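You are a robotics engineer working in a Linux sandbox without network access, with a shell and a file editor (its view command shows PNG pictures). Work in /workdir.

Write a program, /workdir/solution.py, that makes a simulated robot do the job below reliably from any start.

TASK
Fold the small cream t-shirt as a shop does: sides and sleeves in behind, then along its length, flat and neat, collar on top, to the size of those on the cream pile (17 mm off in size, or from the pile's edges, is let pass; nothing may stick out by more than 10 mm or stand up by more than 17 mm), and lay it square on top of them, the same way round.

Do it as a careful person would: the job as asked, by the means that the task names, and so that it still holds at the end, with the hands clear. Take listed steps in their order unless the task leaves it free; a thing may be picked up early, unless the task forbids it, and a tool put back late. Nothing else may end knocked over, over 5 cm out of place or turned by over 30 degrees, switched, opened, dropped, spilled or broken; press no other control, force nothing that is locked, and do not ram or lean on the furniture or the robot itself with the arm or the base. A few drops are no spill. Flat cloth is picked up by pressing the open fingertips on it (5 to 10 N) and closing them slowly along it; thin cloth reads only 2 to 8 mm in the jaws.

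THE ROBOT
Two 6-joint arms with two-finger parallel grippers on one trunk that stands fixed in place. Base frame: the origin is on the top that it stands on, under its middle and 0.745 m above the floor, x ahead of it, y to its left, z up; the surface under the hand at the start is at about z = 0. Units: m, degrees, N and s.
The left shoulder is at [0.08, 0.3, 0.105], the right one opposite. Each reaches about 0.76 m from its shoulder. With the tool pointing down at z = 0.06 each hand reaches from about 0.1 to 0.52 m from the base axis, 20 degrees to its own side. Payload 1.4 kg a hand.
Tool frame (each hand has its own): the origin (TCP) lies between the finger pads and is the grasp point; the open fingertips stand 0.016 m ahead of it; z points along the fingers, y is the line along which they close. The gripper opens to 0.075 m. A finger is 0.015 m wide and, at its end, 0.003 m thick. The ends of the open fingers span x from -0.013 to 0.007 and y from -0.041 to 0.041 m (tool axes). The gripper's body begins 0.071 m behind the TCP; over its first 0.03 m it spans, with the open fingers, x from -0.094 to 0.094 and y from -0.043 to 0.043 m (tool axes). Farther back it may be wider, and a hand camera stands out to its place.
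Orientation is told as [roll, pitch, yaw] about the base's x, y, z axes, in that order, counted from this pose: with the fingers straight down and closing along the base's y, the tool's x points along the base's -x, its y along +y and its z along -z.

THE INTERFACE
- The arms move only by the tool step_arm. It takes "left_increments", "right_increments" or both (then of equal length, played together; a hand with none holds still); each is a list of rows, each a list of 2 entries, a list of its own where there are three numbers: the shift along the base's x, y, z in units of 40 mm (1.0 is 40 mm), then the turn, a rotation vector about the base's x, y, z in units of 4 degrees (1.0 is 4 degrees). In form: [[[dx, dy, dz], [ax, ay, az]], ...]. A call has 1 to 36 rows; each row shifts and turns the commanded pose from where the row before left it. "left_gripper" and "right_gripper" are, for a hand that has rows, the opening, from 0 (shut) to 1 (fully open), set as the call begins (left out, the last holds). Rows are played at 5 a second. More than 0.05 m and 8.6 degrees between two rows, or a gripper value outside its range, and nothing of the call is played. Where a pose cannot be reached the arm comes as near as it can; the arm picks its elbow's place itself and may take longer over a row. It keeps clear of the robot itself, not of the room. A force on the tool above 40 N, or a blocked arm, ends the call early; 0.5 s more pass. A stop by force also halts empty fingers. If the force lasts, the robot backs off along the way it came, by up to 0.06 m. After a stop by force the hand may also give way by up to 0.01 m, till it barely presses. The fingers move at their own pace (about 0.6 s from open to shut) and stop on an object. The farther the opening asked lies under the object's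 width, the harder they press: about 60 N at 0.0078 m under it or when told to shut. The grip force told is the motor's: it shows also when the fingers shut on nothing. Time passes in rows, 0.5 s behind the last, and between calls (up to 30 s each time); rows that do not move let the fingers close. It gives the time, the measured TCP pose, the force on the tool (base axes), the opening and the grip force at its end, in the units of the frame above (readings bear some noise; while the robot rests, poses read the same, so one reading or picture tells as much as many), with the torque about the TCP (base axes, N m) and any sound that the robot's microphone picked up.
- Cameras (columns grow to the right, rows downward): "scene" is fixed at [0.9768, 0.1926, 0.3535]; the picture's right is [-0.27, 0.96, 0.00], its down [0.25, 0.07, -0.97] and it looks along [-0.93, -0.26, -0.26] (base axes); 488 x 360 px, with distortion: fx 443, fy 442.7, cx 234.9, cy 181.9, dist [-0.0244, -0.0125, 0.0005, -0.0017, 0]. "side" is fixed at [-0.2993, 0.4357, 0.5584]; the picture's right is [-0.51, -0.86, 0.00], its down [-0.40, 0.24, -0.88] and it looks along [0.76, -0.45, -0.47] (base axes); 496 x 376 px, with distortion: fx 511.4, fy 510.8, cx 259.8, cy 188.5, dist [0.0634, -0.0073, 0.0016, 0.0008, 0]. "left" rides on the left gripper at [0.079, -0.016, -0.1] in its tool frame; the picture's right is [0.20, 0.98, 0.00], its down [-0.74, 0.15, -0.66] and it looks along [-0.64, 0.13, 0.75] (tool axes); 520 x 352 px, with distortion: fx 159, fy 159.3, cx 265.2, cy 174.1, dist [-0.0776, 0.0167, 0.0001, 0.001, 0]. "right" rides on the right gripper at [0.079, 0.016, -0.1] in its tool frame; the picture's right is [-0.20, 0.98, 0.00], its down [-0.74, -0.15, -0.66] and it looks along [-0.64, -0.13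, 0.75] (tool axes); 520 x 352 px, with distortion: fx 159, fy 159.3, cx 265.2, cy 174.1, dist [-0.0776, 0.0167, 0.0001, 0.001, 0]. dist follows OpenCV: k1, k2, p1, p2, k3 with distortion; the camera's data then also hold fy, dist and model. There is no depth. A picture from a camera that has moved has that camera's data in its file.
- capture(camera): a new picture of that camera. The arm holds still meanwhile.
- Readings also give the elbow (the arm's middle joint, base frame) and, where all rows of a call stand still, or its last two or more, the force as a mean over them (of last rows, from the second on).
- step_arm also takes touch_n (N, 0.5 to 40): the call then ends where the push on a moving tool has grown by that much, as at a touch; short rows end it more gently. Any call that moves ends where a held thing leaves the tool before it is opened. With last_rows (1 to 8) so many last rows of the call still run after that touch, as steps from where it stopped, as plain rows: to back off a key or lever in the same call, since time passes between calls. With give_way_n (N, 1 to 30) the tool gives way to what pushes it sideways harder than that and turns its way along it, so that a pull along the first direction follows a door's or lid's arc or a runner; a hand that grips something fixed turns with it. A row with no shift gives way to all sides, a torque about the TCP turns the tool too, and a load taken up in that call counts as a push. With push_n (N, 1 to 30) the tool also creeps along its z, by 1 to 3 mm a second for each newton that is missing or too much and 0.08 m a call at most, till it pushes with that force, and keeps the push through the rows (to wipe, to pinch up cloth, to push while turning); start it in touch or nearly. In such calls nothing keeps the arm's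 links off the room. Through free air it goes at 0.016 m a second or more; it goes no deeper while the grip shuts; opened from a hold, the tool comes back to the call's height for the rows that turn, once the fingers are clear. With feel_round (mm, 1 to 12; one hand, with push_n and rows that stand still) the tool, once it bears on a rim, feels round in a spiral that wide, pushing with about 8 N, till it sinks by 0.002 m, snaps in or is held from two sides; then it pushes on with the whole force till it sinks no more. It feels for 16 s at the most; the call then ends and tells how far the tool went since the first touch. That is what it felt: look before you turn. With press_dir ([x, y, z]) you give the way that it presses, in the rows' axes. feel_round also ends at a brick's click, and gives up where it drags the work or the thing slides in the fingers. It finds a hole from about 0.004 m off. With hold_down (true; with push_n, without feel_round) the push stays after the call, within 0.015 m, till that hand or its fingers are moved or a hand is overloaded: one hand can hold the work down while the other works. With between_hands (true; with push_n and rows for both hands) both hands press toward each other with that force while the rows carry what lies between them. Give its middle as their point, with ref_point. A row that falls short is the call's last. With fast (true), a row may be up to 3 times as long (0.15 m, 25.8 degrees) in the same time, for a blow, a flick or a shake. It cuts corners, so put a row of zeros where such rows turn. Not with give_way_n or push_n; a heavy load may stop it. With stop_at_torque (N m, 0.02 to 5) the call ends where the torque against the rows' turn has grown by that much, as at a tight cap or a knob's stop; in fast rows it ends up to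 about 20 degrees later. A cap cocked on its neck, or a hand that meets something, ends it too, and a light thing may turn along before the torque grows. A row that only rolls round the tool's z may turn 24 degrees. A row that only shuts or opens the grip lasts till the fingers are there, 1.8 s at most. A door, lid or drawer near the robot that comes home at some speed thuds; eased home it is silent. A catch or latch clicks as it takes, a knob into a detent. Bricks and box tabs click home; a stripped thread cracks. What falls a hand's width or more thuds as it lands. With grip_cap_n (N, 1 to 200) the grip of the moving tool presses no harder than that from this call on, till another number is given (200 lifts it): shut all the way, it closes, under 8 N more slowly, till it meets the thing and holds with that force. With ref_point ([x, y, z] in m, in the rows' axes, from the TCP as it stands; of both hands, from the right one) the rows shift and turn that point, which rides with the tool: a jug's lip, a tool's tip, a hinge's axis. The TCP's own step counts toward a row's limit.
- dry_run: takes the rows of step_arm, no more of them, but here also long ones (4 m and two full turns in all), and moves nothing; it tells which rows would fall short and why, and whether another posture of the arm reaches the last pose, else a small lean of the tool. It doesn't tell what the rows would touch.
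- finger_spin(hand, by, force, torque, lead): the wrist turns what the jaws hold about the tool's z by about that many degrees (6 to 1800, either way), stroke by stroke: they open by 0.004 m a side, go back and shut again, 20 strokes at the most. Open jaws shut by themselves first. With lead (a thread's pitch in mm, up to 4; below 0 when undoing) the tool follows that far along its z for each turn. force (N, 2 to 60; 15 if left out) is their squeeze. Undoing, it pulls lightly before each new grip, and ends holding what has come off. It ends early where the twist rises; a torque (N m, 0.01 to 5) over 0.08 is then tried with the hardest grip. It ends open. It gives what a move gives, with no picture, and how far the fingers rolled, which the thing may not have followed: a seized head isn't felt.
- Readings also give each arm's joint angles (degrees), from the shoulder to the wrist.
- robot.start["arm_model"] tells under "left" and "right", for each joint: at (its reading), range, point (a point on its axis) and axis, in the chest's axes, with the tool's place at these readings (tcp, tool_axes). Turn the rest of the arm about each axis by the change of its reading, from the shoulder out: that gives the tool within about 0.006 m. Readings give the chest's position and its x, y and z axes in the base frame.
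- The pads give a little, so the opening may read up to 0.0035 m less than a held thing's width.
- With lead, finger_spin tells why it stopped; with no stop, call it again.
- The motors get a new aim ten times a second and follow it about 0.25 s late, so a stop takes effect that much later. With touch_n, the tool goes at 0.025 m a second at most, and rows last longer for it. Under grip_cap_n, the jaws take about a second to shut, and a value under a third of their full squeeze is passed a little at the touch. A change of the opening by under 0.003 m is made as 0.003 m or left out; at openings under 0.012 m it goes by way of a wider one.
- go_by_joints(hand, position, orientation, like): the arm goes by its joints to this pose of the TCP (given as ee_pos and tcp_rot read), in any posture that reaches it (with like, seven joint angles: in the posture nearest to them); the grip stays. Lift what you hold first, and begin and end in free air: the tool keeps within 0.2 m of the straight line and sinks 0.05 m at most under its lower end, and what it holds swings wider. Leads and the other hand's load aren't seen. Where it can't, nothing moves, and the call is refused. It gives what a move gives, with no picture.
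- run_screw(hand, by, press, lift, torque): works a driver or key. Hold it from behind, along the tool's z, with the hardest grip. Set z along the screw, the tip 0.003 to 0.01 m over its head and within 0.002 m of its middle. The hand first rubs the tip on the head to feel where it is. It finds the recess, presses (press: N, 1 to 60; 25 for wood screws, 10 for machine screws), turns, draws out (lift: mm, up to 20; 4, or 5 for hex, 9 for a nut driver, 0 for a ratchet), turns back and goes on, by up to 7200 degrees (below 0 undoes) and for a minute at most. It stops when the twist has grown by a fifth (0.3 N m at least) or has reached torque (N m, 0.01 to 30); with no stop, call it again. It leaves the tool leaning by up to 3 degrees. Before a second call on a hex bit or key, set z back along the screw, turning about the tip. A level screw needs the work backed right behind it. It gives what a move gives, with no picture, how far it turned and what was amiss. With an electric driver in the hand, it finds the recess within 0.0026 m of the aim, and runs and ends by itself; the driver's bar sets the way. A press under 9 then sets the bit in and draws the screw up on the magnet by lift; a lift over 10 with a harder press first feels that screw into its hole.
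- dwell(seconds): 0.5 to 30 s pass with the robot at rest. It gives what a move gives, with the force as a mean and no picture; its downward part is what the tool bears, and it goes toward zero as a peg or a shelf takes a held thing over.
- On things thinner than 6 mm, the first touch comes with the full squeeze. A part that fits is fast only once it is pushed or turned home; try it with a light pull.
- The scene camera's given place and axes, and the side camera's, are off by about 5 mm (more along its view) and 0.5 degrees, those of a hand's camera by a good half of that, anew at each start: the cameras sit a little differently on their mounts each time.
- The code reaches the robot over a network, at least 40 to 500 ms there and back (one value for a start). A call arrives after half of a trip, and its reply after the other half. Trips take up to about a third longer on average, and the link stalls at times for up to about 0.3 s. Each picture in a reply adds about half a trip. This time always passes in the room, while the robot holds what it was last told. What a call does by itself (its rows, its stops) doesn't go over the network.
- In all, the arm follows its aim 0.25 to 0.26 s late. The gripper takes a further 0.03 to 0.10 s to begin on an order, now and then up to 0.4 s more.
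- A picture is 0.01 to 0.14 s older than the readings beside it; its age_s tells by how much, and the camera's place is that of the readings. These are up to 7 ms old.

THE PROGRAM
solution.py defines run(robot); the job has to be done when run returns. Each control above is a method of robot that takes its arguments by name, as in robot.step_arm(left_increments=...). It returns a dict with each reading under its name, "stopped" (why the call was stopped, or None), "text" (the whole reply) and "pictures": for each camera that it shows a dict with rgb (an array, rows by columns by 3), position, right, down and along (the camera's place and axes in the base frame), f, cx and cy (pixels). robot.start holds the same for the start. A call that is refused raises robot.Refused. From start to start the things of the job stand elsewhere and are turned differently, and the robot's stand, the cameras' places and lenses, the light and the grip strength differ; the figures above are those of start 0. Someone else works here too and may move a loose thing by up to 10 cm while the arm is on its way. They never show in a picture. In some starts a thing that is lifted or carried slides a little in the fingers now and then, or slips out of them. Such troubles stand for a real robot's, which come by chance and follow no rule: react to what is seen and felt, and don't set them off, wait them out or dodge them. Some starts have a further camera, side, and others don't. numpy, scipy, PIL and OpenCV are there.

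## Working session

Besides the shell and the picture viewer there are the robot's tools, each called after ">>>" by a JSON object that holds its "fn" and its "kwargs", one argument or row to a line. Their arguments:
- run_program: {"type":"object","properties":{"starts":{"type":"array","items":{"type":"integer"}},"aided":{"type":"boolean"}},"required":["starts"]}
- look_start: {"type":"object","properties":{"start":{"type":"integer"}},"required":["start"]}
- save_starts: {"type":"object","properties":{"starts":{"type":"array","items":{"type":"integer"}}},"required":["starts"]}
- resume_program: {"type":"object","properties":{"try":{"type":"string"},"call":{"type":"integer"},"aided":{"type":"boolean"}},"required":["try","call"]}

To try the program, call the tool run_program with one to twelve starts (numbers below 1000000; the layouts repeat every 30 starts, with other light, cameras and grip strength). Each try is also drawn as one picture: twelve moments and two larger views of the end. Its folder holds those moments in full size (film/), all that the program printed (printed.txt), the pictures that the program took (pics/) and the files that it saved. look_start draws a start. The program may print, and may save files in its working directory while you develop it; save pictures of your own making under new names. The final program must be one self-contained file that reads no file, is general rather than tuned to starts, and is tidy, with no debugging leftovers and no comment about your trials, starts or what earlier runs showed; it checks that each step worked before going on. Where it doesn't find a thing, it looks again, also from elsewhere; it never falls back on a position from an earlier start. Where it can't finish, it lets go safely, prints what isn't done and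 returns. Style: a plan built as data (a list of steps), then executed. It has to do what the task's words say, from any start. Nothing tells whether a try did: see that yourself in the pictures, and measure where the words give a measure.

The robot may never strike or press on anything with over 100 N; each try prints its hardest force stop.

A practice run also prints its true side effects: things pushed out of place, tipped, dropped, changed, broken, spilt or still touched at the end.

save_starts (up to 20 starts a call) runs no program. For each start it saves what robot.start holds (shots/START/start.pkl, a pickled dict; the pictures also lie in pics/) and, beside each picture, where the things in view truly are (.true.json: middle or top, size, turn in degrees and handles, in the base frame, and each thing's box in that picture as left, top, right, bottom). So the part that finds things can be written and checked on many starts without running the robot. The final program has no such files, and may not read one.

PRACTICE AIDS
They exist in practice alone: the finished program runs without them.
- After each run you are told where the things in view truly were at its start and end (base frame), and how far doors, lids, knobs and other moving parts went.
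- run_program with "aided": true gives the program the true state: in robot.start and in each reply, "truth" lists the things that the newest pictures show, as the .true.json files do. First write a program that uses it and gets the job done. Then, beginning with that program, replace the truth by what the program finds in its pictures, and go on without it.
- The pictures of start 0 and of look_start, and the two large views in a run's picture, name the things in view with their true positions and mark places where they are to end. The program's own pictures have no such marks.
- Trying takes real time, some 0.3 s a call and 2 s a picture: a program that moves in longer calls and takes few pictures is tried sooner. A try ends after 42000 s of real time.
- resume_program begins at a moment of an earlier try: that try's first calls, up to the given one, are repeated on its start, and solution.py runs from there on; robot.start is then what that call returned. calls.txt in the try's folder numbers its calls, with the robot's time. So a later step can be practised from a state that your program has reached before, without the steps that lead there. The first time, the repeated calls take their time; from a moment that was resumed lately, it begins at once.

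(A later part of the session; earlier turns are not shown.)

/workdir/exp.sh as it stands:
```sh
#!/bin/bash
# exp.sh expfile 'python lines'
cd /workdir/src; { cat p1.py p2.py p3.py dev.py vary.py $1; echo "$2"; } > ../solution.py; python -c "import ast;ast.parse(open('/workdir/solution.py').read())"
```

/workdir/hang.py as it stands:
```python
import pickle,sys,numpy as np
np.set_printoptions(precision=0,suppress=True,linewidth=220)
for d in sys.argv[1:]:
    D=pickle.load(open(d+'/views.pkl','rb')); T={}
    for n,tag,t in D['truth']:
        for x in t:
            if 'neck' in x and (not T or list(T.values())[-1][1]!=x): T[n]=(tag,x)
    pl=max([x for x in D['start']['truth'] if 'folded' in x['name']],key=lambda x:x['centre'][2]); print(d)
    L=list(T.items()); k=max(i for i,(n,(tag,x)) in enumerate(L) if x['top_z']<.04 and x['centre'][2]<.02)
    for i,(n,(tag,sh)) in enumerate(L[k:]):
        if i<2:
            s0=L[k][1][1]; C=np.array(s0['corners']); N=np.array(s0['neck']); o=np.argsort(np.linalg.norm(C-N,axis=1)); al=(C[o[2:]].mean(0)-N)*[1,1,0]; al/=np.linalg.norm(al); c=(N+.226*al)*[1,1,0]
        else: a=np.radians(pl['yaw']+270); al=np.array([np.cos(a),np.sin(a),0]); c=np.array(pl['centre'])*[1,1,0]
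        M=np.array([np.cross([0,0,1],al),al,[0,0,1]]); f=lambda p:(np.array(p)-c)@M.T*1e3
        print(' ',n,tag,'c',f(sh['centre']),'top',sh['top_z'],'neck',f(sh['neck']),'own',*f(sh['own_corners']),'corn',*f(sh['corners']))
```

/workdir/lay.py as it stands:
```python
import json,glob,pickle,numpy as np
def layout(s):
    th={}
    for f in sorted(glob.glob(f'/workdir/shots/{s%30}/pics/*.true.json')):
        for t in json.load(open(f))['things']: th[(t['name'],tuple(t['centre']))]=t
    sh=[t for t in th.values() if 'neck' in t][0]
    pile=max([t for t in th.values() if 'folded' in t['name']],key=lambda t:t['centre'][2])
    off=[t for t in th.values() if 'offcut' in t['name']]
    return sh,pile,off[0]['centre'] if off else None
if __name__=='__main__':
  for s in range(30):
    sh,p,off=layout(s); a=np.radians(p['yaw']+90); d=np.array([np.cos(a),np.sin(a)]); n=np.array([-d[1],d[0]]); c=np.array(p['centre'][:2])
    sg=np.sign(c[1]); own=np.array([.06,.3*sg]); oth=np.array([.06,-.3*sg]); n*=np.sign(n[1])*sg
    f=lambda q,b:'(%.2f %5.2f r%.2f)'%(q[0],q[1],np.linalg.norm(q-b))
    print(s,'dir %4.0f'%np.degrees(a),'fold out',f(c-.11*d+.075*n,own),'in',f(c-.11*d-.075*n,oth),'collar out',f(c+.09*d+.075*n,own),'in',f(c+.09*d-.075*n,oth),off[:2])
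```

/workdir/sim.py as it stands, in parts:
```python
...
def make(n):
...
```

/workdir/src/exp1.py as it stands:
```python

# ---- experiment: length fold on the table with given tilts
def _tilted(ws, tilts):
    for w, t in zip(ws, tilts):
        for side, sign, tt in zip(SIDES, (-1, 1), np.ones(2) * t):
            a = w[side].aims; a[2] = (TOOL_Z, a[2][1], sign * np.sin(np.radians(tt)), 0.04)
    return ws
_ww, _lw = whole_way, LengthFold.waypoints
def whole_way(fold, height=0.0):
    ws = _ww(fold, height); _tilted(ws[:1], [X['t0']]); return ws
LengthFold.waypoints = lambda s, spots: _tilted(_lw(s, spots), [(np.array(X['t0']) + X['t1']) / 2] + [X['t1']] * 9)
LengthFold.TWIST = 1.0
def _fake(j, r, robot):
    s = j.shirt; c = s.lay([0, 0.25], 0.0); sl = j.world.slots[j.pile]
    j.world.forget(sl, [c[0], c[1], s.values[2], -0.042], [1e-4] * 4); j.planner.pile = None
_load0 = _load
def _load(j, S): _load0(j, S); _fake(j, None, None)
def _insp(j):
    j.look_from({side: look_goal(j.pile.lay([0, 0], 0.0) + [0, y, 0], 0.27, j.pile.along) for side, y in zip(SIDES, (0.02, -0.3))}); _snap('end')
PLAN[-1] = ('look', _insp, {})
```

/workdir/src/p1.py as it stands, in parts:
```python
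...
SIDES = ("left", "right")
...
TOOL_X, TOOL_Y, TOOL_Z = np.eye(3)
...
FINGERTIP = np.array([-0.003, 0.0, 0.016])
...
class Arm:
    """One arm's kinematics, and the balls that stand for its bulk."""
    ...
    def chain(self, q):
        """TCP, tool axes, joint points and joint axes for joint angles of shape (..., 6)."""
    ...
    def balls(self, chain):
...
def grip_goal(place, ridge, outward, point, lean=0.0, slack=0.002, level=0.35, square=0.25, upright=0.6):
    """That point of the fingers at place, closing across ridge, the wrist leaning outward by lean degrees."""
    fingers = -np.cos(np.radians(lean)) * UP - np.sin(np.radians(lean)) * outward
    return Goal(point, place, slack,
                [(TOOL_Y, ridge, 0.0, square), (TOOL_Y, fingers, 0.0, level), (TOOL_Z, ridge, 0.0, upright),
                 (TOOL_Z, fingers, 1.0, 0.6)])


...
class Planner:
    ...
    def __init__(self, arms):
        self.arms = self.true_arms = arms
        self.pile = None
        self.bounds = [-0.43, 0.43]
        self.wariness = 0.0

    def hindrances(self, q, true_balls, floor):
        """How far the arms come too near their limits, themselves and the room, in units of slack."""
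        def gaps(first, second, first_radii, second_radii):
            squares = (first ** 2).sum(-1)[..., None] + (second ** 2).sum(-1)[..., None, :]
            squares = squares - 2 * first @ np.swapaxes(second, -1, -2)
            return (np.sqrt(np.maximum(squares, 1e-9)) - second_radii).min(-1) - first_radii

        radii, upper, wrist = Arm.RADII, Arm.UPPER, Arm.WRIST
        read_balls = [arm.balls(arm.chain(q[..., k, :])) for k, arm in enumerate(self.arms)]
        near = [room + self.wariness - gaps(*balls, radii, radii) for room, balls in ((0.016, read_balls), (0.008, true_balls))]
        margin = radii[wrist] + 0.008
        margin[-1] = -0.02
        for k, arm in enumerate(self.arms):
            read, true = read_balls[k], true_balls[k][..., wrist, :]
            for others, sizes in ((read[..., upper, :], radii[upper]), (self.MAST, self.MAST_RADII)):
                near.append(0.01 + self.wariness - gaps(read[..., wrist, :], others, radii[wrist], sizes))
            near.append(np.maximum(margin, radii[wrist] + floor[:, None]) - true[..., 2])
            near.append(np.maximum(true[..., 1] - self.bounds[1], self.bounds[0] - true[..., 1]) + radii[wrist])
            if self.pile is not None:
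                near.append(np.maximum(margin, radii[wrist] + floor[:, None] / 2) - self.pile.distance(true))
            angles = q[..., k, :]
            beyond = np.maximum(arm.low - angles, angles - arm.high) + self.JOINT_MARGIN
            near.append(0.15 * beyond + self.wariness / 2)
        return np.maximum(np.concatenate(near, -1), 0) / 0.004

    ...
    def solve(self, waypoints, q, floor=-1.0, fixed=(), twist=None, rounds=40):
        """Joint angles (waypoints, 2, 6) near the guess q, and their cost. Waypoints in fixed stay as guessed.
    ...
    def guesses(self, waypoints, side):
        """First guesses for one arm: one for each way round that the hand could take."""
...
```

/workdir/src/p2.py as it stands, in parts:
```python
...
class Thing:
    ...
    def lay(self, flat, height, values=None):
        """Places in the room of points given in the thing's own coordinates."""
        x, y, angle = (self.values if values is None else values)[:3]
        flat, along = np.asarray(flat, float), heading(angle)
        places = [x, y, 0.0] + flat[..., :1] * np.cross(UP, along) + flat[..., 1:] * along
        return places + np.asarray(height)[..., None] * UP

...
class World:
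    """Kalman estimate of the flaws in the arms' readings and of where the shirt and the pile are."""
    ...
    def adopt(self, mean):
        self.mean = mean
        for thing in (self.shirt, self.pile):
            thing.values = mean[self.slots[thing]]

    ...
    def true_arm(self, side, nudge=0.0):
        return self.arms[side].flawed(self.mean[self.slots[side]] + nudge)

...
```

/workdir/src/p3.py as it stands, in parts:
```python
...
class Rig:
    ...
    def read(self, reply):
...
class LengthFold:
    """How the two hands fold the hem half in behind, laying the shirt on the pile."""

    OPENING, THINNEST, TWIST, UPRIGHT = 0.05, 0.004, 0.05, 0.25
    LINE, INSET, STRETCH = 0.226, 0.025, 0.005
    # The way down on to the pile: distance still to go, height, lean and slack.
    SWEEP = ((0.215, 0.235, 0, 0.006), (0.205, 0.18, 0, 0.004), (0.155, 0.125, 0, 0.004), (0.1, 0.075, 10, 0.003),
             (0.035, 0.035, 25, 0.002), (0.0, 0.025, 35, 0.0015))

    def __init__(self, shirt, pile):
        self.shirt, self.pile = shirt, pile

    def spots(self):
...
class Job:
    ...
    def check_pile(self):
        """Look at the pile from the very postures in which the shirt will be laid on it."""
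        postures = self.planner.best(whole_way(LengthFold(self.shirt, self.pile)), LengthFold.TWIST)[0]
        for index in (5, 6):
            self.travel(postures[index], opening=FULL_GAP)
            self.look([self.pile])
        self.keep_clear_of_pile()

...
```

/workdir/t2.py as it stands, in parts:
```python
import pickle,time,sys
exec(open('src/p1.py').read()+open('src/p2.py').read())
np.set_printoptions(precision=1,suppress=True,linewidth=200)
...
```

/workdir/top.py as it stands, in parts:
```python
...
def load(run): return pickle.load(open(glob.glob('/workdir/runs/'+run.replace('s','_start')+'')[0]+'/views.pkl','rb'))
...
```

View /workdir/runs/015_start6/film.png

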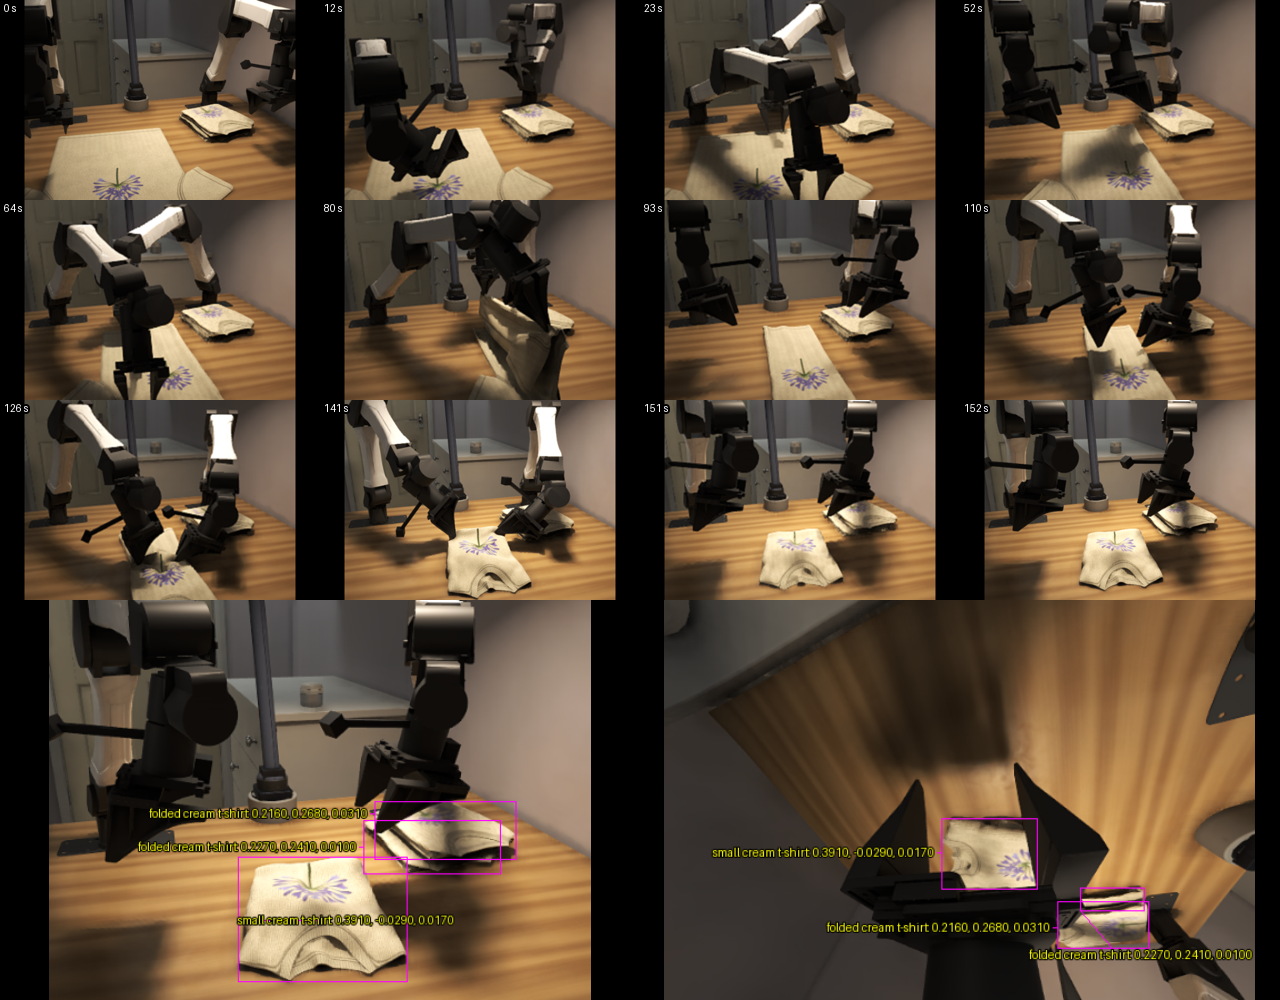

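```bash
cd /workdir && export OMP_NUM_THREADS=1 OPENBLAS_NUM_THREADS=1 && python crop.py v/a.jpg 4 340 015s6:held:0 015s6:held:1 015s6:held:2 015s6:end:0; python crop.py v/b.jpg 4 340 014s6:held:0 014s6:held:1 014s6:held:2 014s6:end:0
```

```text
(no output)
```

View /workdir/v/a.jpg

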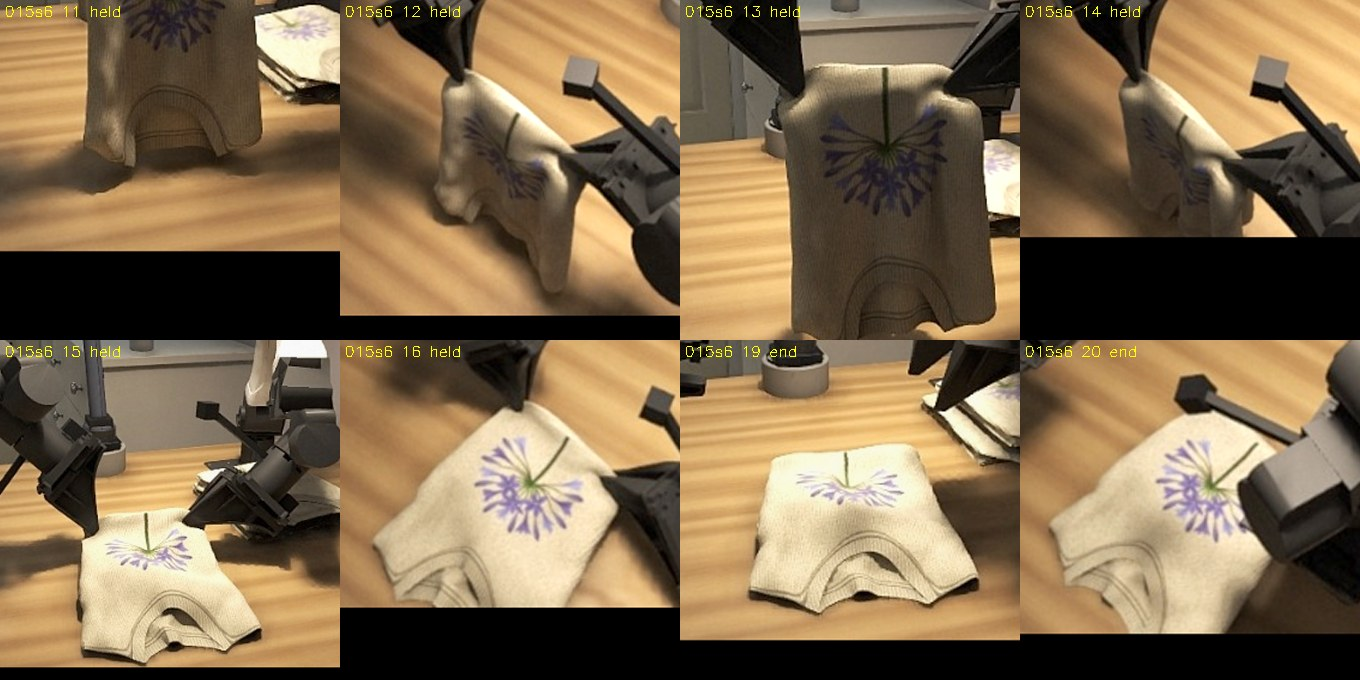

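View /workdir/v/b.jpg

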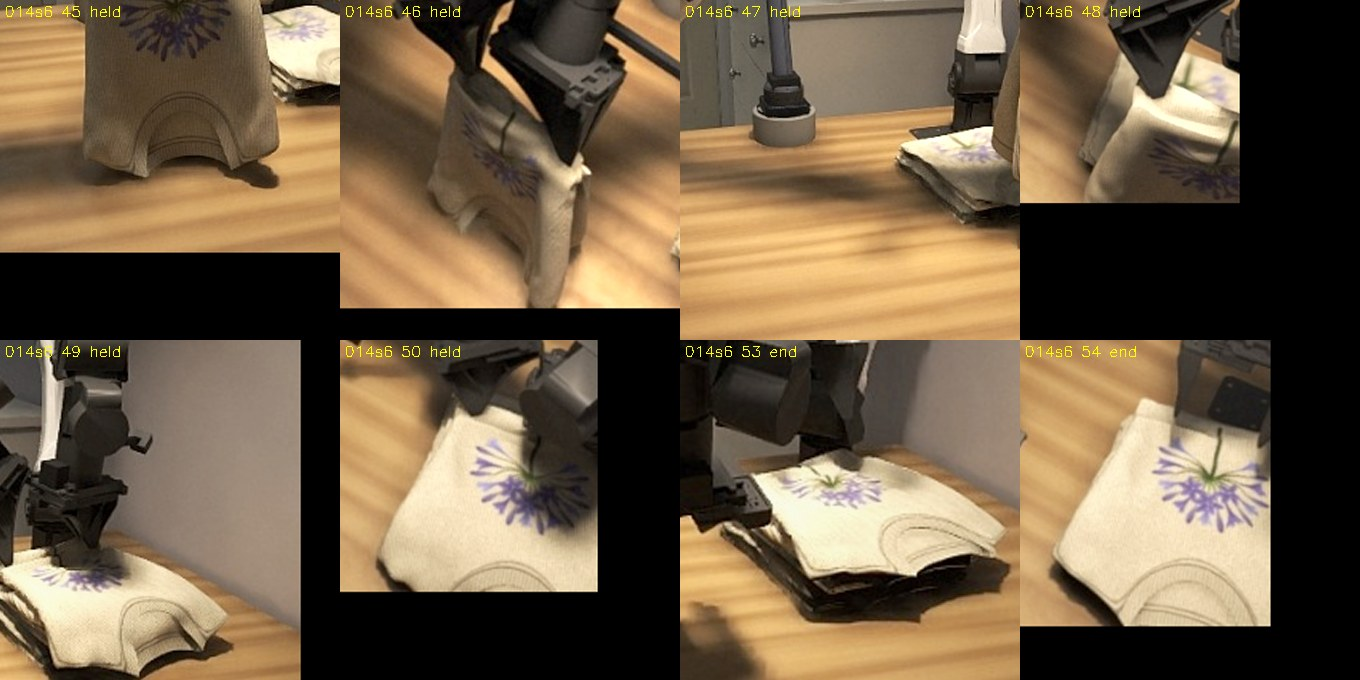

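```bash
cd /workdir && export OMP_NUM_THREADS=1 OPENBLAS_NUM_THREADS=1 && nproc && cat sim.py && python hang.py runs/014_start6 && python - <<'E'
import pickle,numpy as np
S=pickle.load(open('shots/1/start.pkl','rb'))
print(S['arm_model']['left']['range'],S['arm_model']['left']['at'])
E
```

```text
1
"""Kinematic stand-in for the robot: runs the Job's planning on the true layouts."""
import sys,pickle,time,numpy as np
from lay import layout
src=''.join(open('/workdir/src/%s.py'%n).read() for n in ('p1','p2','p3')); exec(src,globals())
np.set_printoptions(precision=0,suppress=True,linewidth=220)
class Fake:
    class Refused(Exception): pass
    def __init__(s,n):
        s.start=pickle.load(open(f'/workdir/shots/{n%30}/start.pkl','rb')); s.A=[Arm(s.start,h) for h in SIDES]
        s.q=np.array([a.rest for a in s.A]); s.pose=[list(a.chain(q)[:2]) for a,q in zip(s.A,s.q)]; s.gap=[.075,.075]; s.trace=[]; s.t=0; s.tag=''
        s.real=[p[0] for p in s.pose]; s.start.update(s.reply())
    def reply(s):
        r=dict(t=s.t,stopped=None,text='')
        for k,h in enumerate(SIDES):
            r[h+'_ee_pos']=s.real[k]; r[h+'_tcp_rot']=Rotation.from_matrix(s.pose[k][1]@TOOL_DOWN).as_euler('xyz',degrees=True)
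            r[h+'_joint angles']=np.insert(np.degrees(s.q[k]),2,0); r[h+'_finger_gap']=s.gap[k]; r[h+'_contact_force']=[0,0,0]
        return r
    def dry_run(s,**k): return dict(text='every row is in reach')
    def step_arm(s,**k):
        n=len(k.get('left_increments') or k['right_increments'])
        for i in range(n):
            for j,h in enumerate(SIDES):
                if h+'_increments' in k:
                    d,a=np.array(k[h+'_increments'][i]); s.pose[j]=[s.pose[j][0]+.04*d,turn(np.radians(4)*a)@s.pose[j][1]]
                    if 'push_n' in k: s.pose[j][0]=s.pose[j][0]-UP*((s.pose[j][0]+s.pose[j][1]@FINGERTIP)[2]-.002+.018)
                    s.real[j]=s.pose[j][0]+UP*max(0,.002-(s.pose[j][0]+s.pose[j][1]@FINGERTIP)[2])
                    s.q[j]=s.A[j].angles_for(s.real[j],s.pose[j][1],s.q[j])
                    if h+'_gripper' in k: s.gap[j]=max(k[h+'_gripper']*.075,s.thick)
            s.trace.append((s.tag,s.q.copy()))
        assert len(s.trace)<2500
        s.t+=n*.2+.8; return s.reply()
    thick=.0033
def truth(n):
    sh,pt,_=layout(n); N=np.array(sh['neck']); c=np.array(sh['own_corners']); v=(c[0]+c[1])/2-N
    return [N[0],N[1],np.arctan2(v[1],v[0])],[*pt['centre'][:2],np.radians(pt['yaw']+270)]
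def make(n):
    Rig.TRAIL=np.zeros(6); R=Fake(n); j=Job(R); sh,pl=truth(n)
    j.world.forget(j.world.slots[j.shirt][:3],sh,Shirt.SPREAD[:3]); j.world.forget(j.world.slots[j.pile][:3],pl,Pile.SPREAD[:3]); j.keep_clear_of_pile()
    j.rig.view=lambda side:None; j.fit=lambda views,things:np.ones((len(views),len(things)))
    R.notes=[]; carry=j.carry
    def c(fold,w,*a,**k):
        r=carry(fold,w,*a,**k); goal=w[len(w)-len(r[0])-1]; tp=j.tips(); e=max(np.linalg.norm(t-goal[h].place) for t,h in zip(tp,SIDES))
        T=[a.chain(q)[1] for a,q in zip(R.A,R.q)]; ln=unit(tp[0]-tp[1])
        if isinstance(fold,LengthFold): R.notes.append('|e%.0f t%+.0f%+.0f'%(e*1e3,*[np.degrees(np.arcsin(t[:,2]@ln)) for t in T])+(' lean%+.0f%+.0f'%tuple(np.degrees(np.arctan2(-t[:,2]@j.pile.along,-t[2,2])) for t in T) if not r[0] else ''))
        elif not r[0]: R.notes.append('e%.0f'%(e*1e3))
        return r
    j.carry=c
    return R,j
if __name__=='__main__':
    out={}
    for n in map(int,sys.argv[2:]):
        R,j=make(n); t=time.time()
        try:
            for name,step,a in PLAN[1:]: R.tag=name; step(j,**a)
        except AssertionError: print('diverged',R.tag); continue
        out[n]=R.trace; Q=np.array([q for _,q in R.trace]); B=[a.balls(a.chain(Q[:,k])) for k,a in enumerate(R.A)]
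        g=(np.linalg.norm(B[0][:,:,None]-B[1][:,None],axis=-1)-Arm.RADII[:,None]-Arm.RADII).min((1,2))
        sg=np.min([(np.linalg.norm(b[:,Arm.WRIST][:,:,None]-b[:,Arm.UPPER][:,None],axis=-1)-Arm.RADII[Arm.WRIST][:,None]-Arm.RADII[Arm.UPPER]).min((1,2)) for b in B],0)
        lim=np.min([np.degrees(np.minimum(Q[:,k]-a.low,a.high-Q[:,k])).min(1) for k,a in enumerate(R.A)],0)
        print(n,len(R.trace),'%.0fs'%(time.time()-t),'arm-arm %.0f @%d'%(g.min()*1e3,g.argmin()),'self %.0f @%d'%(sg.min()*1e3,sg.argmin()),'limit %.1f @%d'%(lim.min(),lim.argmin()),*R.notes,flush=True)
    pickle.dump(out,open(sys.argv[1],'wb'))
runs/014_start6
  43 grip c [ -5. -48.   8.] top 0.032 neck [   0. -226.    2.] own [-33. 158.   2.] [ 25. 154.   2.] [ -68. -160.   14.] [  59. -158.    1.] corn [ -96. -215.    3.] [-88. 153.   4.] [ 88. 142.  12.] [  75. -222.   19.]
  45 held c [-15.  -7. 121.] top 0.233 neck [-25. -31.   8.] own [-57.  -3.  26.] [46. 22. 30.] [-38. -22.  34.] [ 5.  7. 49.] corn [-99. -85.  36.] [-93.  13.  34.] [38. 67. 53.] [ 77. -47.  22.]
  46 held c [ 269. -113.  121.] top 0.233 neck [ 264. -137.    8.] own [ 227. -119.   26.] [325. -74.  30.] [ 250. -132.   33.] [285. -95.  49.] corn [ 201. -204.   34.] [ 189. -111.   34.] [318. -35.  48.] [ 367. -130.   22.]
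  47 held c [  -7. -126.  180.] top 0.295 neck [ -23. -141.   70.] own [ -60. -115.   88.] [  55. -113.   84.] [ -24. -130.   88.] [   7. -114.  107.] corn [  79. -170.   81.] [-102. -188.  100.] [-91. -94.  98.] [ 66. -76. 101.]
  48 held c [  -7. -127.  181.] top 0.295 neck [ -24. -145.   70.] own [ -59. -117.   87.] [  55. -116.   84.] [ -23. -134.   88.] [   7. -117.  107.] corn [  80. -172.   81.] [-102. -190.  101.] [-91. -97.  98.] [ 66. -79. 100.]
  49 held c [ -2. -33.  55.] top 0.091 neck [ -18. -129.   15.] own [ -65. -108.   43.] [ 77. -90.  45.] [  -4. -123.   26.] [ 13. -97.  48.] corn [  97. -130.   27.] [-122. -123.   36.] [-79.  64.  61.] [83. 53. 69.]
  50 held c [ -2. -33.  55.] top 0.091 neck [ -18. -128.   15.] own [ -65. -108.   43.] [ 77. -90.  45.] [  -4. -123.   26.] [ 13. -97.  48.] corn [  97. -130.   27.] [-122. -123.   36.] [-79.  64.  61.] [83. 53. 69.]
  51 held c [-3.  5. 54.] top 0.079 neck [ -19. -111.   43.] own [-69. -73.  46.] [ 75. -66.  44.] [ -4. -96.  43.] [ 11. -63.  45.] corn [115. -92.  43.] [-127.  -83.   42.] [-80. 107.  53.] [80. 94. 63.]
  52 held c [-3.  5. 54.] top 0.079 neck [ -19. -111.   43.] own [-69. -73.  46.] [ 75. -66.  44.] [ -4. -95.  43.] [ 11. -63.  45.] corn [115. -92.  43.] [-127.  -83.   42.] [-80. 107.  53.] [80. 94. 63.]
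  53 end c [-4.  5. 54.] top 0.075 neck [ -20. -110.   43.] own [-69. -73.  46.] [ 75. -66.  43.] [ -4. -95.  43.] [ 10. -63.  45.] corn [115. -92.  43.] [-125.  -84.   39.] [-81. 112.  54.] [ 80. 105.  56.]
[[-148.0, 173.0], [-88.0, 118.0], [0.0, 0.0], [2.0, 175.0], [-88.0, 88.0], [2.0, 178.0], [-118.0, 118.0]] [0.63, 24.59, 0.0, 75.35, 80.77, 89.45, 0.83]
```

```bash
cd /workdir && export OMP_NUM_THREADS=1 OPENBLAS_NUM_THREADS=1 && cat > t11.py <<'E'
from sim import *
R,j=make(1); P=j.planner; P.pile=None
def desc(q):
    ch=[a.chain(q[k]) for k,a in enumerate(P.arms)]; s=''
    for (tcp,T,*_),sg in zip(ch,(-1,1)):
        s+=' tilt%+3.0f yaw%+3.0f cam%s'%(sg*np.degrees(np.arcsin(T[1,2])),np.degrees(np.arcsin(T[1,1])),'in ' if T[1,0]*sg>0 else 'out')
    B=[a.balls(c) for a,c in zip(P.arms,ch)]; g=(np.linalg.norm(B[0][:,None]-B[1],axis=-1)-Arm.RADII[:,None]-Arm.RADII).min()
    return s+' gap%.0f'%(g*1e3)
for S in (.07,.085,.1,.115):
    w=[{s:grip_goal(np.array([.4,y*S/2,.008]),TOOL_Y,-TOOL_X,FINGERTIP,slack=.0007,level=.015,square=.12,upright=.25) for s,y in zip(SIDES,(1,-1))}]
    for st in itertools.product(*[P.guesses(w,s) for s in SIDES]):
        best=None
        for d in (-.3,0,.3):
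            q=np.stack(st,1); q[:,:,5]+=d*np.array([1,1]); q[:,0,4]+=.3; q[:,1,4]-=.3
            r=P.solve(w,q,twist=.05,rounds=60)
            if best is None or r[1]<best[1]: best=r
        print(S,'%.1f'%best[1],desc(best[0][0]),np.degrees(best[0][0,:,3:]).ravel())
E
timeout 500 python t11.py
```

```text
0.07 20.9  tilt +3 yaw -5 camout tilt+48 yaw-10 camout gap8 [ 66.  88. -54.  36.  42. -69.]
0.07 5.7  tilt+24 yaw +0 camout tilt+25 yaw +3 camin  gap16 [ 46.  71. -53.  41.  67. 112.]
0.07 5.7  tilt+23 yaw +4 camin  tilt+25 yaw -0 camout gap15 [ 43.  68. 112.  45.  69. -54.]
0.07 12.0  tilt -3 yaw+12 camin  tilt+38 yaw +5 camin  gap13 [ 64.  93. 112.  33.  53. 107.]
0.085 12.9  tilt +0 yaw+10 camout tilt+48 yaw +3 camout gap12 [ 70.  90. -40.  19.  48. -53.]
0.085 4.5  tilt+21 yaw +0 camout tilt+22 yaw +3 camin  gap16 [ 48.  72. -54.  43.  70. 112.]
0.085 4.5  tilt+20 yaw +4 camin  tilt+23 yaw -0 camout gap15 [ 45.  72. 112.  47.  71. -54.]
0.085 8.7  tilt -5 yaw+12 camin  tilt+35 yaw +1 camin  gap14 [ 66.  95. 112.  31.  57. 112.]
0.1 8.9  tilt+30 yaw -0 camout tilt+33 yaw +0 camout gap15 [ 40.  64. -57.  38.  62. -57.]
0.1 3.5  tilt+19 yaw +0 camout tilt+18 yaw +3 camin  gap16 [ 50.  74. -54.  46.  73. 112.]
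0.1 33.7  tilt-20 yaw+24 camin  tilt+50 yaw -4 camout gap6 [ 73. 111. 107.  28.  43. -64.]
0.1 6.6  tilt+27 yaw +1 camin  tilt+27 yaw +1 camin  gap15 [ 39.  65. 112.  38.  65. 112.]
0.115 6.9  tilt+27 yaw -0 camout tilt+28 yaw +0 camout gap16 [ 43.  67. -57.  42.  66. -57.]
0.115 2.5  tilt+16 yaw +0 camout tilt+15 yaw +3 camin  gap16 [ 52.  77. -55.  48.  76. 112.]
0.115 2.5  tilt+14 yaw +3 camin  tilt+17 yaw +0 camout gap16 [ 50.  77. 112.  51.  76. -55.]
0.115 6.1  tilt -7 yaw+11 camin  tilt+26 yaw +0 camin  gap15 [ 66.  97. 112.  39.  66. 112.]
```

```bash
cd /workdir && export OMP_NUM_THREADS=1 OPENBLAS_NUM_THREADS=1 && cat touch.py; for r in 014_start18 014_start12; do sed -n '/== 4/,$p' runs/$r/log.txt | grep -v fit | cut -c1-250 | head -22; done; python - <<'E'
import cv2,numpy as np,glob
ims=[cv2.imread(f) for f in ['runs/015_start6/s013_held_scene.jpg','runs/015_start6/s015_held_scene.jpg']]
ims+= [cv2.resize(cv2.imread(f),(488,360)) for f in ['runs/015_start6/s014_held_side.jpg','runs/015_start6/s016_held_side.jpg']]
im=np.vstack([np.hstack(ims[:2]),np.hstack(ims[2:])]); im=np.clip((im/255.)**.55*255,0,255).astype(np.uint8)
cv2.imwrite('v/a.jpg',cv2.resize(im,None,fx=1.4,fy=1.4,interpolation=cv2.INTER_CUBIC))
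E
```

```text
import pickle,sys,re,numpy as np
rows=[]
for d in sys.argv[1:]:
    D=pickle.load(open(d+'/views.pkl','rb')); L=[l for l in open(d+'/log.txt') if re.match(r't\d+ w',l)]
    k=0
    for i,(c,l) in enumerate(zip(D['calls'],L)):
        if 'push_n' in c['k'] and c['k'].get('opening')==0:
            g=lambda l:[np.array(x.split(),float) for x in re.findall(r'\[([^\]]*)\]',l)]
            a,b,e=g(L[i-2]),g(L[i-1]),g(l); k+=1
            for h in (0,1):
                T=D['calls'][i-1]['pose1'][h][1]; u=a[1-h]-a[h]; u[2]=0; u/=np.linalg.norm(u)
                rows.append((k,np.degrees(np.arcsin(T[2,0])),b[h][2],e[h][2],(b[h]-a[h])@u,(e[h]-a[h])@u,e[2][h]))
R=np.array(rows); np.set_printoptions(precision=1,suppress=True,linewidth=200)
for name,S in (('side',R[R[:,0]<3]),('len',R[R[:,0]==3])):
    print(name,'tilt z_push z_shut slide_push slide_shut gap')
    for lo,hi in ((-60,-35),(-35,-20),(-20,-7),(-7,7),(7,20),(20,35),(35,60)):
        m=(S[:,1]>=lo)&(S[:,1]<hi)
        if m.any(): print(m.sum(),S[m,1:].mean(0),S[m,2:].std(0))
== 4 take the shirt up by its middle call 71
t110 w476 n13 open=0.05 tips [312.   41.5  58.9] [316.7 -92.4  72.5] gap [50.  49.6] Fz -1.4 -1.1 
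      miss [-1.3  0.3  0.9] [-2.4 -2.3 14.5] dq [0.7 2.3]
t112 w480 n6 tips [314.7  44.5  31. ] [316.8 -89.9  35.1] gap [50.  49.6] Fz 0.0 1.2 
      miss [ 1.9  2.7 -2. ] [-1.8  1.3  2.1] dq [0.4 0.8]
t114 w488 n4 tips [313.2  38.8  19. ] [319.6 -90.9  15.6] gap [50.  49.6] Fz 0.1 1.2 
      miss [ 0.4 -2.8  3.1] [ 1.   0.3 -0.5] dq [1.  0.4]
t117 w514 n8 push=7.0 tips [313.1  38.8   1.4] [323.8 -86.2  10.3] gap [50.  49.6] Fz 4.1 7.3 
t124 w608 n6 push=7.0 open=0.0 tips [313.6  41.7   1.8] [328.2 -81.9   9.3] gap [6.5 4.4] Fz 6.9 7.8 
t125 w624 n3 tips [311.1  41.5   9.9] [325.6 -83.9  11.1] gap [6.3 4.4] Fz -0.3 1.2 
== 5 fold the shirt along its length on to the pile call 87
t127 w649 n14 tips [313.2  39.7  45.8] [319.8 -91.1  44. ] gap [6.1 4.4] Fz -0.4 -1.1 CUT None right hand out of reach, approached as far as the arm can: row 3 (row 3: the arm would meet the other arm; short by 0.011 m and 0.0 degrees)
      miss [ -18.1  -23.2 -184.2] [   0.8  -19.  -195.4] dq [18.4 31.3]
t130 w691 n13 tips [333.1  61.  227.4] [316.6 -72.7 237.3] gap [6.1 4.4] Fz -1.6 -2.0 
      miss [-0.6 -1.6 -2.1] [-2.1 -0.5 -2.1] dq [0.8 0.5]
t136 w762 n23 tips [379.3 418.4 284.8] [374.8 277.4 274. ] gap [6.1 4.3] Fz -2.6 -0.4 
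      miss [1.8 2.7 2. ] [-2.4 -2.9  3.6] dq [1.2 1.3]
t141 w844 n20 tips [199.  419.1  81.1] [207.4 285.1  71.5] gap [6.1 4.1] Fz 0.5 0.6 
      miss [ 1.  -0.   2.8] [ 8.6  1.4 -6.4] dq [0.5 1.2]
t143 w889 n7 tips [163.8 421.2  69.3] [165.7 285.2  74.1] gap [6.1 4.1] Fz 1.4 -0.7 
      miss [0.8 2.  0.4] [0.6 1.3 6.6] dq [0.7 0.6]
t145 w925 n3 open=0.028 tips [159.9 421.4  68.8] [162.2 283.9  72.5] gap [28.1 28.1] Fz 0.8 0.2 
== 4 take the shirt up by its middle call 62
t119 w506 n14 open=0.05 tips [336.2  84.   53.5] [343.6 -47.6  61.4] gap [50.  49.8] Fz -0.5 -1.7 
      miss [-1.1 -0.7 -4.6] [-0.8 -1.1  3.5] dq [0.7 0.5]
t122 w509 n5 tips [338.   87.5  33.9] [345.8 -45.6  33.4] gap [50.  49.8] Fz 1.0 -0.7 
      miss [-0.1  0.2  0.8] [0.2 0.8 0.4] dq [0.8 0.8]
t124 w515 n4 tips [337.2  87.5  16.2] [345.  -48.6  15.5] gap [50.  49.8] Fz 1.2 0.6 
      miss [-0.8  0.3  0.1] [-0.8 -2.2 -0.4] dq [0.7 0.2]
t128 w542 n8 push=7.0 tips [341.   82.8  10.7] [345.6 -47.6  -3.2] gap [49.9 49.8] Fz 7.0 2.2 
t132 w612 n6 push=7.0 open=0.0 tips [342.4  81.9  11. ] [347.8 -49.1  -4.3] gap [4.5 5.9] Fz 8.7 7.2 
t133 w631 n3 tips [342.8  81.6  11.8] [347.7 -50.4  -3.2] gap [4.5 5.9] Fz 4.0 4.6 CUT stopped in row 2 (left hand): the arm was blocked (hand on the other arm); the commanded pose is now the measured one stops so far: 1 / stopped in row 2 (left hand
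== 5 fold the shirt along its length on to the pile call 78
t135 w658 n14 tips [342.8  81.6  12. ] [347.8 -50.8  -3. ] gap [4.5 5.9] Fz 2.9 4.5 CUT stopped in row 1 (left hand): the arm was blocked (hand on the other arm); the commanded pose is now the measured one left hand out of reach, approached as far as
      miss [  12.3   17.7 -227.6] [ -20.2   20.5 -234.8] dq [27.5 25.8]
t137 w690 n14 tips [341.1  82.8  18.7] [348.7 -47.5  12.9] gap [4.4 5.8] Fz -1.4 0.1 CUT None left hand out of reach, approached as far as the arm can: row 2 (row 2: the arm would meet the other arm; short by 0.011 m and 1.0 degrees) / stops so far: 
      miss [  11.1   19.7 -221. ] [ -22.1   23.8 -218.5] dq [23.8 24.4]
t141 w746 n14 tips [325.4  63.5 237.8] [366.  -71.5 229. ] gap [4.4 5.7] Fz -1.5 -1.0 
      miss [-3.9 -0.8 -1.5] [-3.2 -1.  -2.2] dq [0.9 1.6]
t148 w831 n25 tips [ 248.7 -317.4  273.4] [ 261.9 -456.7  282.9] gap [4.4 5.7] Fz -2.8 1.6 
      miss [-0.4  1.5  4.9] [-5.2  0.8  1. ] dq [1.8 1.1]
t153 w927 n20 tips [ 428.1 -293.9   80.4] [ 454.8 -432.8   80.8] gap [4.4 5.1] Fz -0.4 -1.1 
      miss [ 1.8 -1.4  4.5] [ 6.3 -1.5  3.9] dq [0.6 1.1]
t156 w999 n6 tips [ 459.9 -289.7   70.4] [ 484.7 -426.6   69.3] gap [4.4 5.1] Fz -0.6 -0.8 
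```

View /workdir/v/a.jpg

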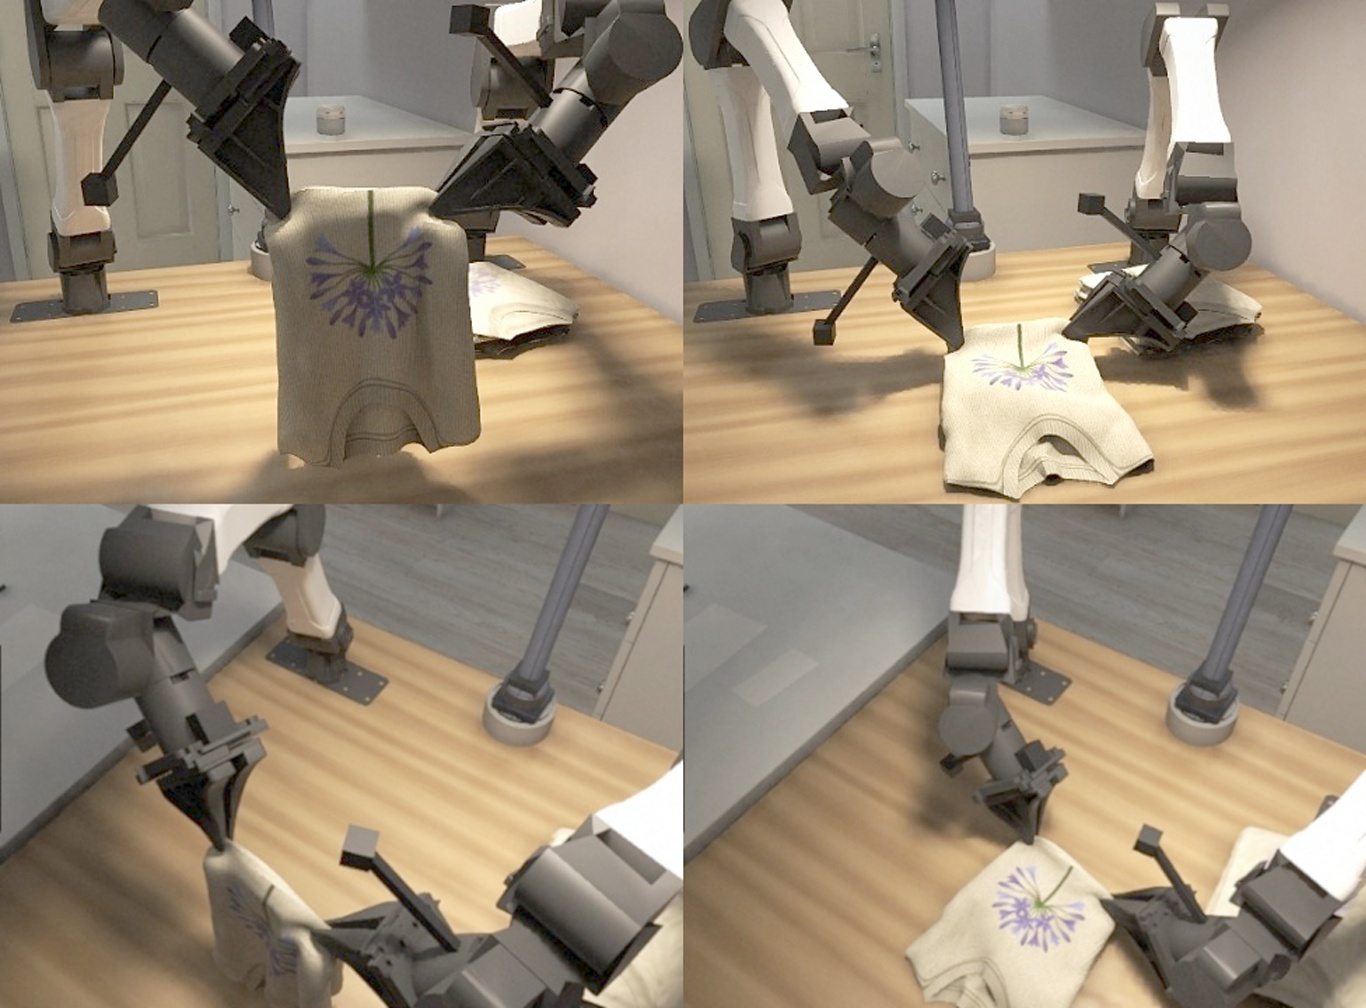

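```bash
cd /workdir && export OMP_NUM_THREADS=1 OPENBLAS_NUM_THREADS=1 && cat > t12.py <<'E'
from sim import *
import re,glob
def rel(arms,q):
    ch=[a.chain(q[k]) for k,a in enumerate(arms)]; B=[a.balls(c) for a,c in zip(arms,ch)]
    G=np.linalg.norm(B[0][:,None]-B[1],axis=-1)-Arm.RADII[:,None]-Arm.RADII; i,k=np.unravel_index(G.argmin(),G.shape)
    cams=[(B[k][23]-ch[1-k][0])@ch[1-k][1]*[1,arms[1-k].sign,1] for k in (0,1)]; c=min(cams,key=np.linalg.norm)
    return 'gap%.0f %d-%d cam %s'%(G.min()*1e3,i,k,c*1e3)
for d in sys.argv[1:]:
    D=pickle.load(open(d+'/views.pkl','rb')); S=pickle.load(open(d+'/job5.pkl','rb')); arms=[Arm(D['start'],s) for s in SIDES]; W=World(arms); W.adopt(S['mean']); T=[W.true_arm(s) for s in SIDES]
    k=max(i for i,c in enumerate(D['calls']) if 'push_n' in c['k'])
    for i in range(k-1,k+4):
        c=D['calls'][i]
        if i in(k,) or not c['ok']: print(d[5:],i-k,c['ok'],'read',rel(arms,c['q1']),'| true',rel(T,c['q1']), 'blocked' if 'blocked' in c['text'] else '')
E
python t12.py runs/014_* runs/013_* runs/012_start{1,12,18,20,6,9} 2>&1 | cut -c1-170
```

```text
014_start1 0 True read gap19 18-18 cam [-255.  -29.   59.] | true gap23 17-17 cam [-247.  -16.   71.] 
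014_start12 0 True read gap2 17-13 cam [-239.  -30.   78.] | true gap-6 17-13 cam [-220.  -20.   93.] 
014_start12 1 False read gap2 17-13 cam [-240.  -29.   78.] | true gap-6 17-13 cam [-221.  -20.   93.] blocked
014_start12 2 False read gap2 17-13 cam [-240.  -29.   79.] | true gap-6 17-13 cam [-221.  -20.   94.] blocked
014_start12 3 False read gap14 17-13 cam [-246.  -35.   74.] | true gap5 17-13 cam [-226.  -24.   89.] 
014_start18 0 True read gap7 13-17 cam [-212.  -29.   78.] | true gap-1 13-17 cam [-229.  -30.   77.] 
014_start18 2 False read gap14 13-13 cam [-224.  -35.   66.] | true gap11 13-17 cam [-242.  -36.   65.] 
014_start6 0 True read gap19 18-18 cam [-221.  -13.   65.] | true gap21 18-18 cam [-237.  -33.   61.] 
Traceback (most recent call last):
  File "/workdir/t12.py", line 9, in <module>
    D=pickle.load(open(d+'/views.pkl','rb')); S=pickle.load(open(d+'/job5.pkl','rb')); arms=[Arm(D['start'],s) for s in SIDES]; W=World(arms); W.adopt(S['mean']); T=[W.tr
                                                            ~~~~^^^^^^^^^^^^^^^^^^^^
FileNotFoundError: [Errno 2] No such file or directory: 'runs/013_start1/job5.pkl'
```

```bash
cd /workdir && export OMP_NUM_THREADS=1 OPENBLAS_NUM_THREADS=1 && cp -r src src_014 && python - <<'E'
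import re
p='src/p1.py'; s=open(p).read()
s=s.replace("""        self.wariness = 0.0

    def hindrances""","""        self.wariness = self.apart = 0.0

    def hindrances""")
s=s.replace("near = [room + self.wariness - gaps(*balls, radii, radii) for","near = [room + self.apart + self.wariness - gaps(*balls, radii, radii) for")
open(p,'w').write(s)
p='src/p3.py'; s=open(p).read()
s=s.replace('''will be laid on it."""
''','''will be laid on it."""
        self.planner.apart = LengthFold.APART
''')
s=s.replace("LINE, INSET, STRETCH = 0.226, 0.025, 0.005","LINE, INSET, STRETCH, APART = 0.226, 0.05, 0.005, 0.012")
open(p,'w').write(s)
E
timeout 550 python sim.py v/o.pkl 1 6 12 18 9 10 11 20 27 28 0 3
```

```text
1 389 6s arm-arm 12 @178 self 88 @387 limit 3.4 @364 e10 e10 |e19 t-26+56 |e13 t-20+60 |e10 t-9+60 |e10 t-7+60 lean-9+25
6 378 6s arm-arm 12 @177 self 8 @351 limit 1.9 @362 e10 e10 |e15 t-17+38 |e11 t-15+39 |e10 t-13+40 |e10 t-12+40 lean-19+45
12 397 7s arm-arm 14 @196 self 59 @91 limit 2.7 @333 e10 e10 |e27 t-63+4 |e9 t-73-6 |e10 t-80-10 |e10 t-81-10 lean-4+4
18 356 6s arm-arm 15 @189 self 8 @332 limit 3.1 @340 e10 e10 |e18 t-11+46 |e13 t-2+51 |e10 t+5+57 |e10 t+5+58 lean+4+12
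9 377 6s arm-arm 12 @205 self 9 @350 limit 3.6 @361 e10 e10 |e14 t-13+42 |e12 t-8+42 |e10 t-6+41 |e10 t-6+42 lean+6+43
10 383 6s arm-arm 13 @202 self 67 @362 limit 3.9 @317 e10 e10 |e16 t-12+41 |e15 t-5+40 |e10 t-1+40 |e10 t-1+40 lean+20+53
11 404 7s arm-arm 3 @341 self 61 @380 limit 3.8 @195 e10 e10 |e26 t-13+54 |e20 t-8+56 |e10 t-8+58 |e10 t-8+57 lean+26+34
20 378 6s arm-arm 15 @199 self 74 @94 limit 3.8 @180 e10 e10 |e17 t-48+34 |e11 t-48+33 |e10 t-48+31 |e10 t-48+31 lean-41+3
27 356 5s arm-arm 15 @71 self 8 @333 limit 2.6 @341 e10 e10 |e14 t-14+41 |e12 t-11+41 |e10 t-8+41 |e10 t-8+41 lean-8+31
28 364 8s arm-arm 13 @305 self 50 @343 limit 3.7 @297 e10 e10 |e21 t-19+31 |e28 t-14+28 |e10 t-12+26 |e10 t-11+26 lean+15+40
0 350 6s arm-arm 12 @42 self 76 @213 limit 3.8 @156 e10 e10 |e14 t-38+16 |e11 t-38+12 |e10 t-37+5 |e10 t-37+4 lean-55-11
3 383 6s arm-arm 12 @205 self 9 @360 limit 2.7 @367 e10 e10 |e17 t-13+41 |e14 t-7+41 |e10 t-6+41 |e10 t-6+42 lean-3+42
```

```bash
cd /workdir && python - <<'E'
p='src/exp1.py'; s=open(p).read()
s=s.replace("s = j.shirt; c =","real = copy.deepcopy(j.pile); s = j.shirt; c =").replace("j.planner.pile = None","j.planner.pile = real; j.planner.apart = .012")
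s=s.replace("s.lay([0, 0.25], 0.0)","s.lay([0, 0.2], 0.0)")
open(p,'w').write(s)
E
./exp.sh exp1.py 'RESUME=("014_start6",4); X=dict(t0=28,t1=28); LengthFold.INSET=.047'
```

```text
(no output)
```

>>> {"fn": "resume_program", "kwargs": {
  "try": "014_start6",
  "call": 61,
  "aided": true
}}

```text
start 6: the program ran to its end; ended at 159 s after 36 calls; force stops 0; side effects: none; picture: runs/016_start6/film.png
truly, at the start (base frame, m): small cream t-shirt middle [0.44, -0.145, 0.002], its own corners (two of the hem, then the upper outer ends) [[0.22, 0.036, 0.002], [0.198, -0.296, 0.002], [0.537, -0.405, 0.003], [0.572, 0.099, 0.003]], the middle of its top edge [0.643, -0.159, 0.002], 100% lying open; folded cream t-shirt middle [0.252, 0.23, 0.031], turned -81.0 degrees; folded cream t-shirt middle [0.254, 0.227, 0.01], turned -83.0 degrees; paper offcut middle [0.28, -0.58, 0.015], its own corners [[0.223, -0.545, 0.015], [0.218, -0.605, 0.015], [0.337, -0.615, 0.015], [0.342, -0.555, 0.015]], 100% lying open; desk fan middle [0.702, -0.595, 0.215], turned -20.0 degrees
truly, at the end (base frame, m): small cream t-shirt middle [0.438, -0.032, 0.015], its own corners (two of the hem, then the upper outer ends) [[0.518, -0.015, 0.007], [0.501, -0.085, 0.006], [0.522, -0.015, 0.008], [0.492, -0.064, 0.006]], the middle of its top edge [0.555, -0.033, 0.002], 29% lying open; folded cream t-shirt middle [0.252, 0.23, 0.031], turned -81.0 degrees; folded cream t-shirt middle [0.254, 0.227, 0.01], turned -83.0 degrees; paper offcut middle [0.28, -0.58, 0.015], its own corners [[0.223, -0.545, 0.015], [0.218, -0.605, 0.015], [0.337, -0.615, 0.015], [0.342, -0.555, 0.015]], 100% lying open; desk fan middle [0.702, -0.595, 0.215], turned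 -20.0 degrees
```

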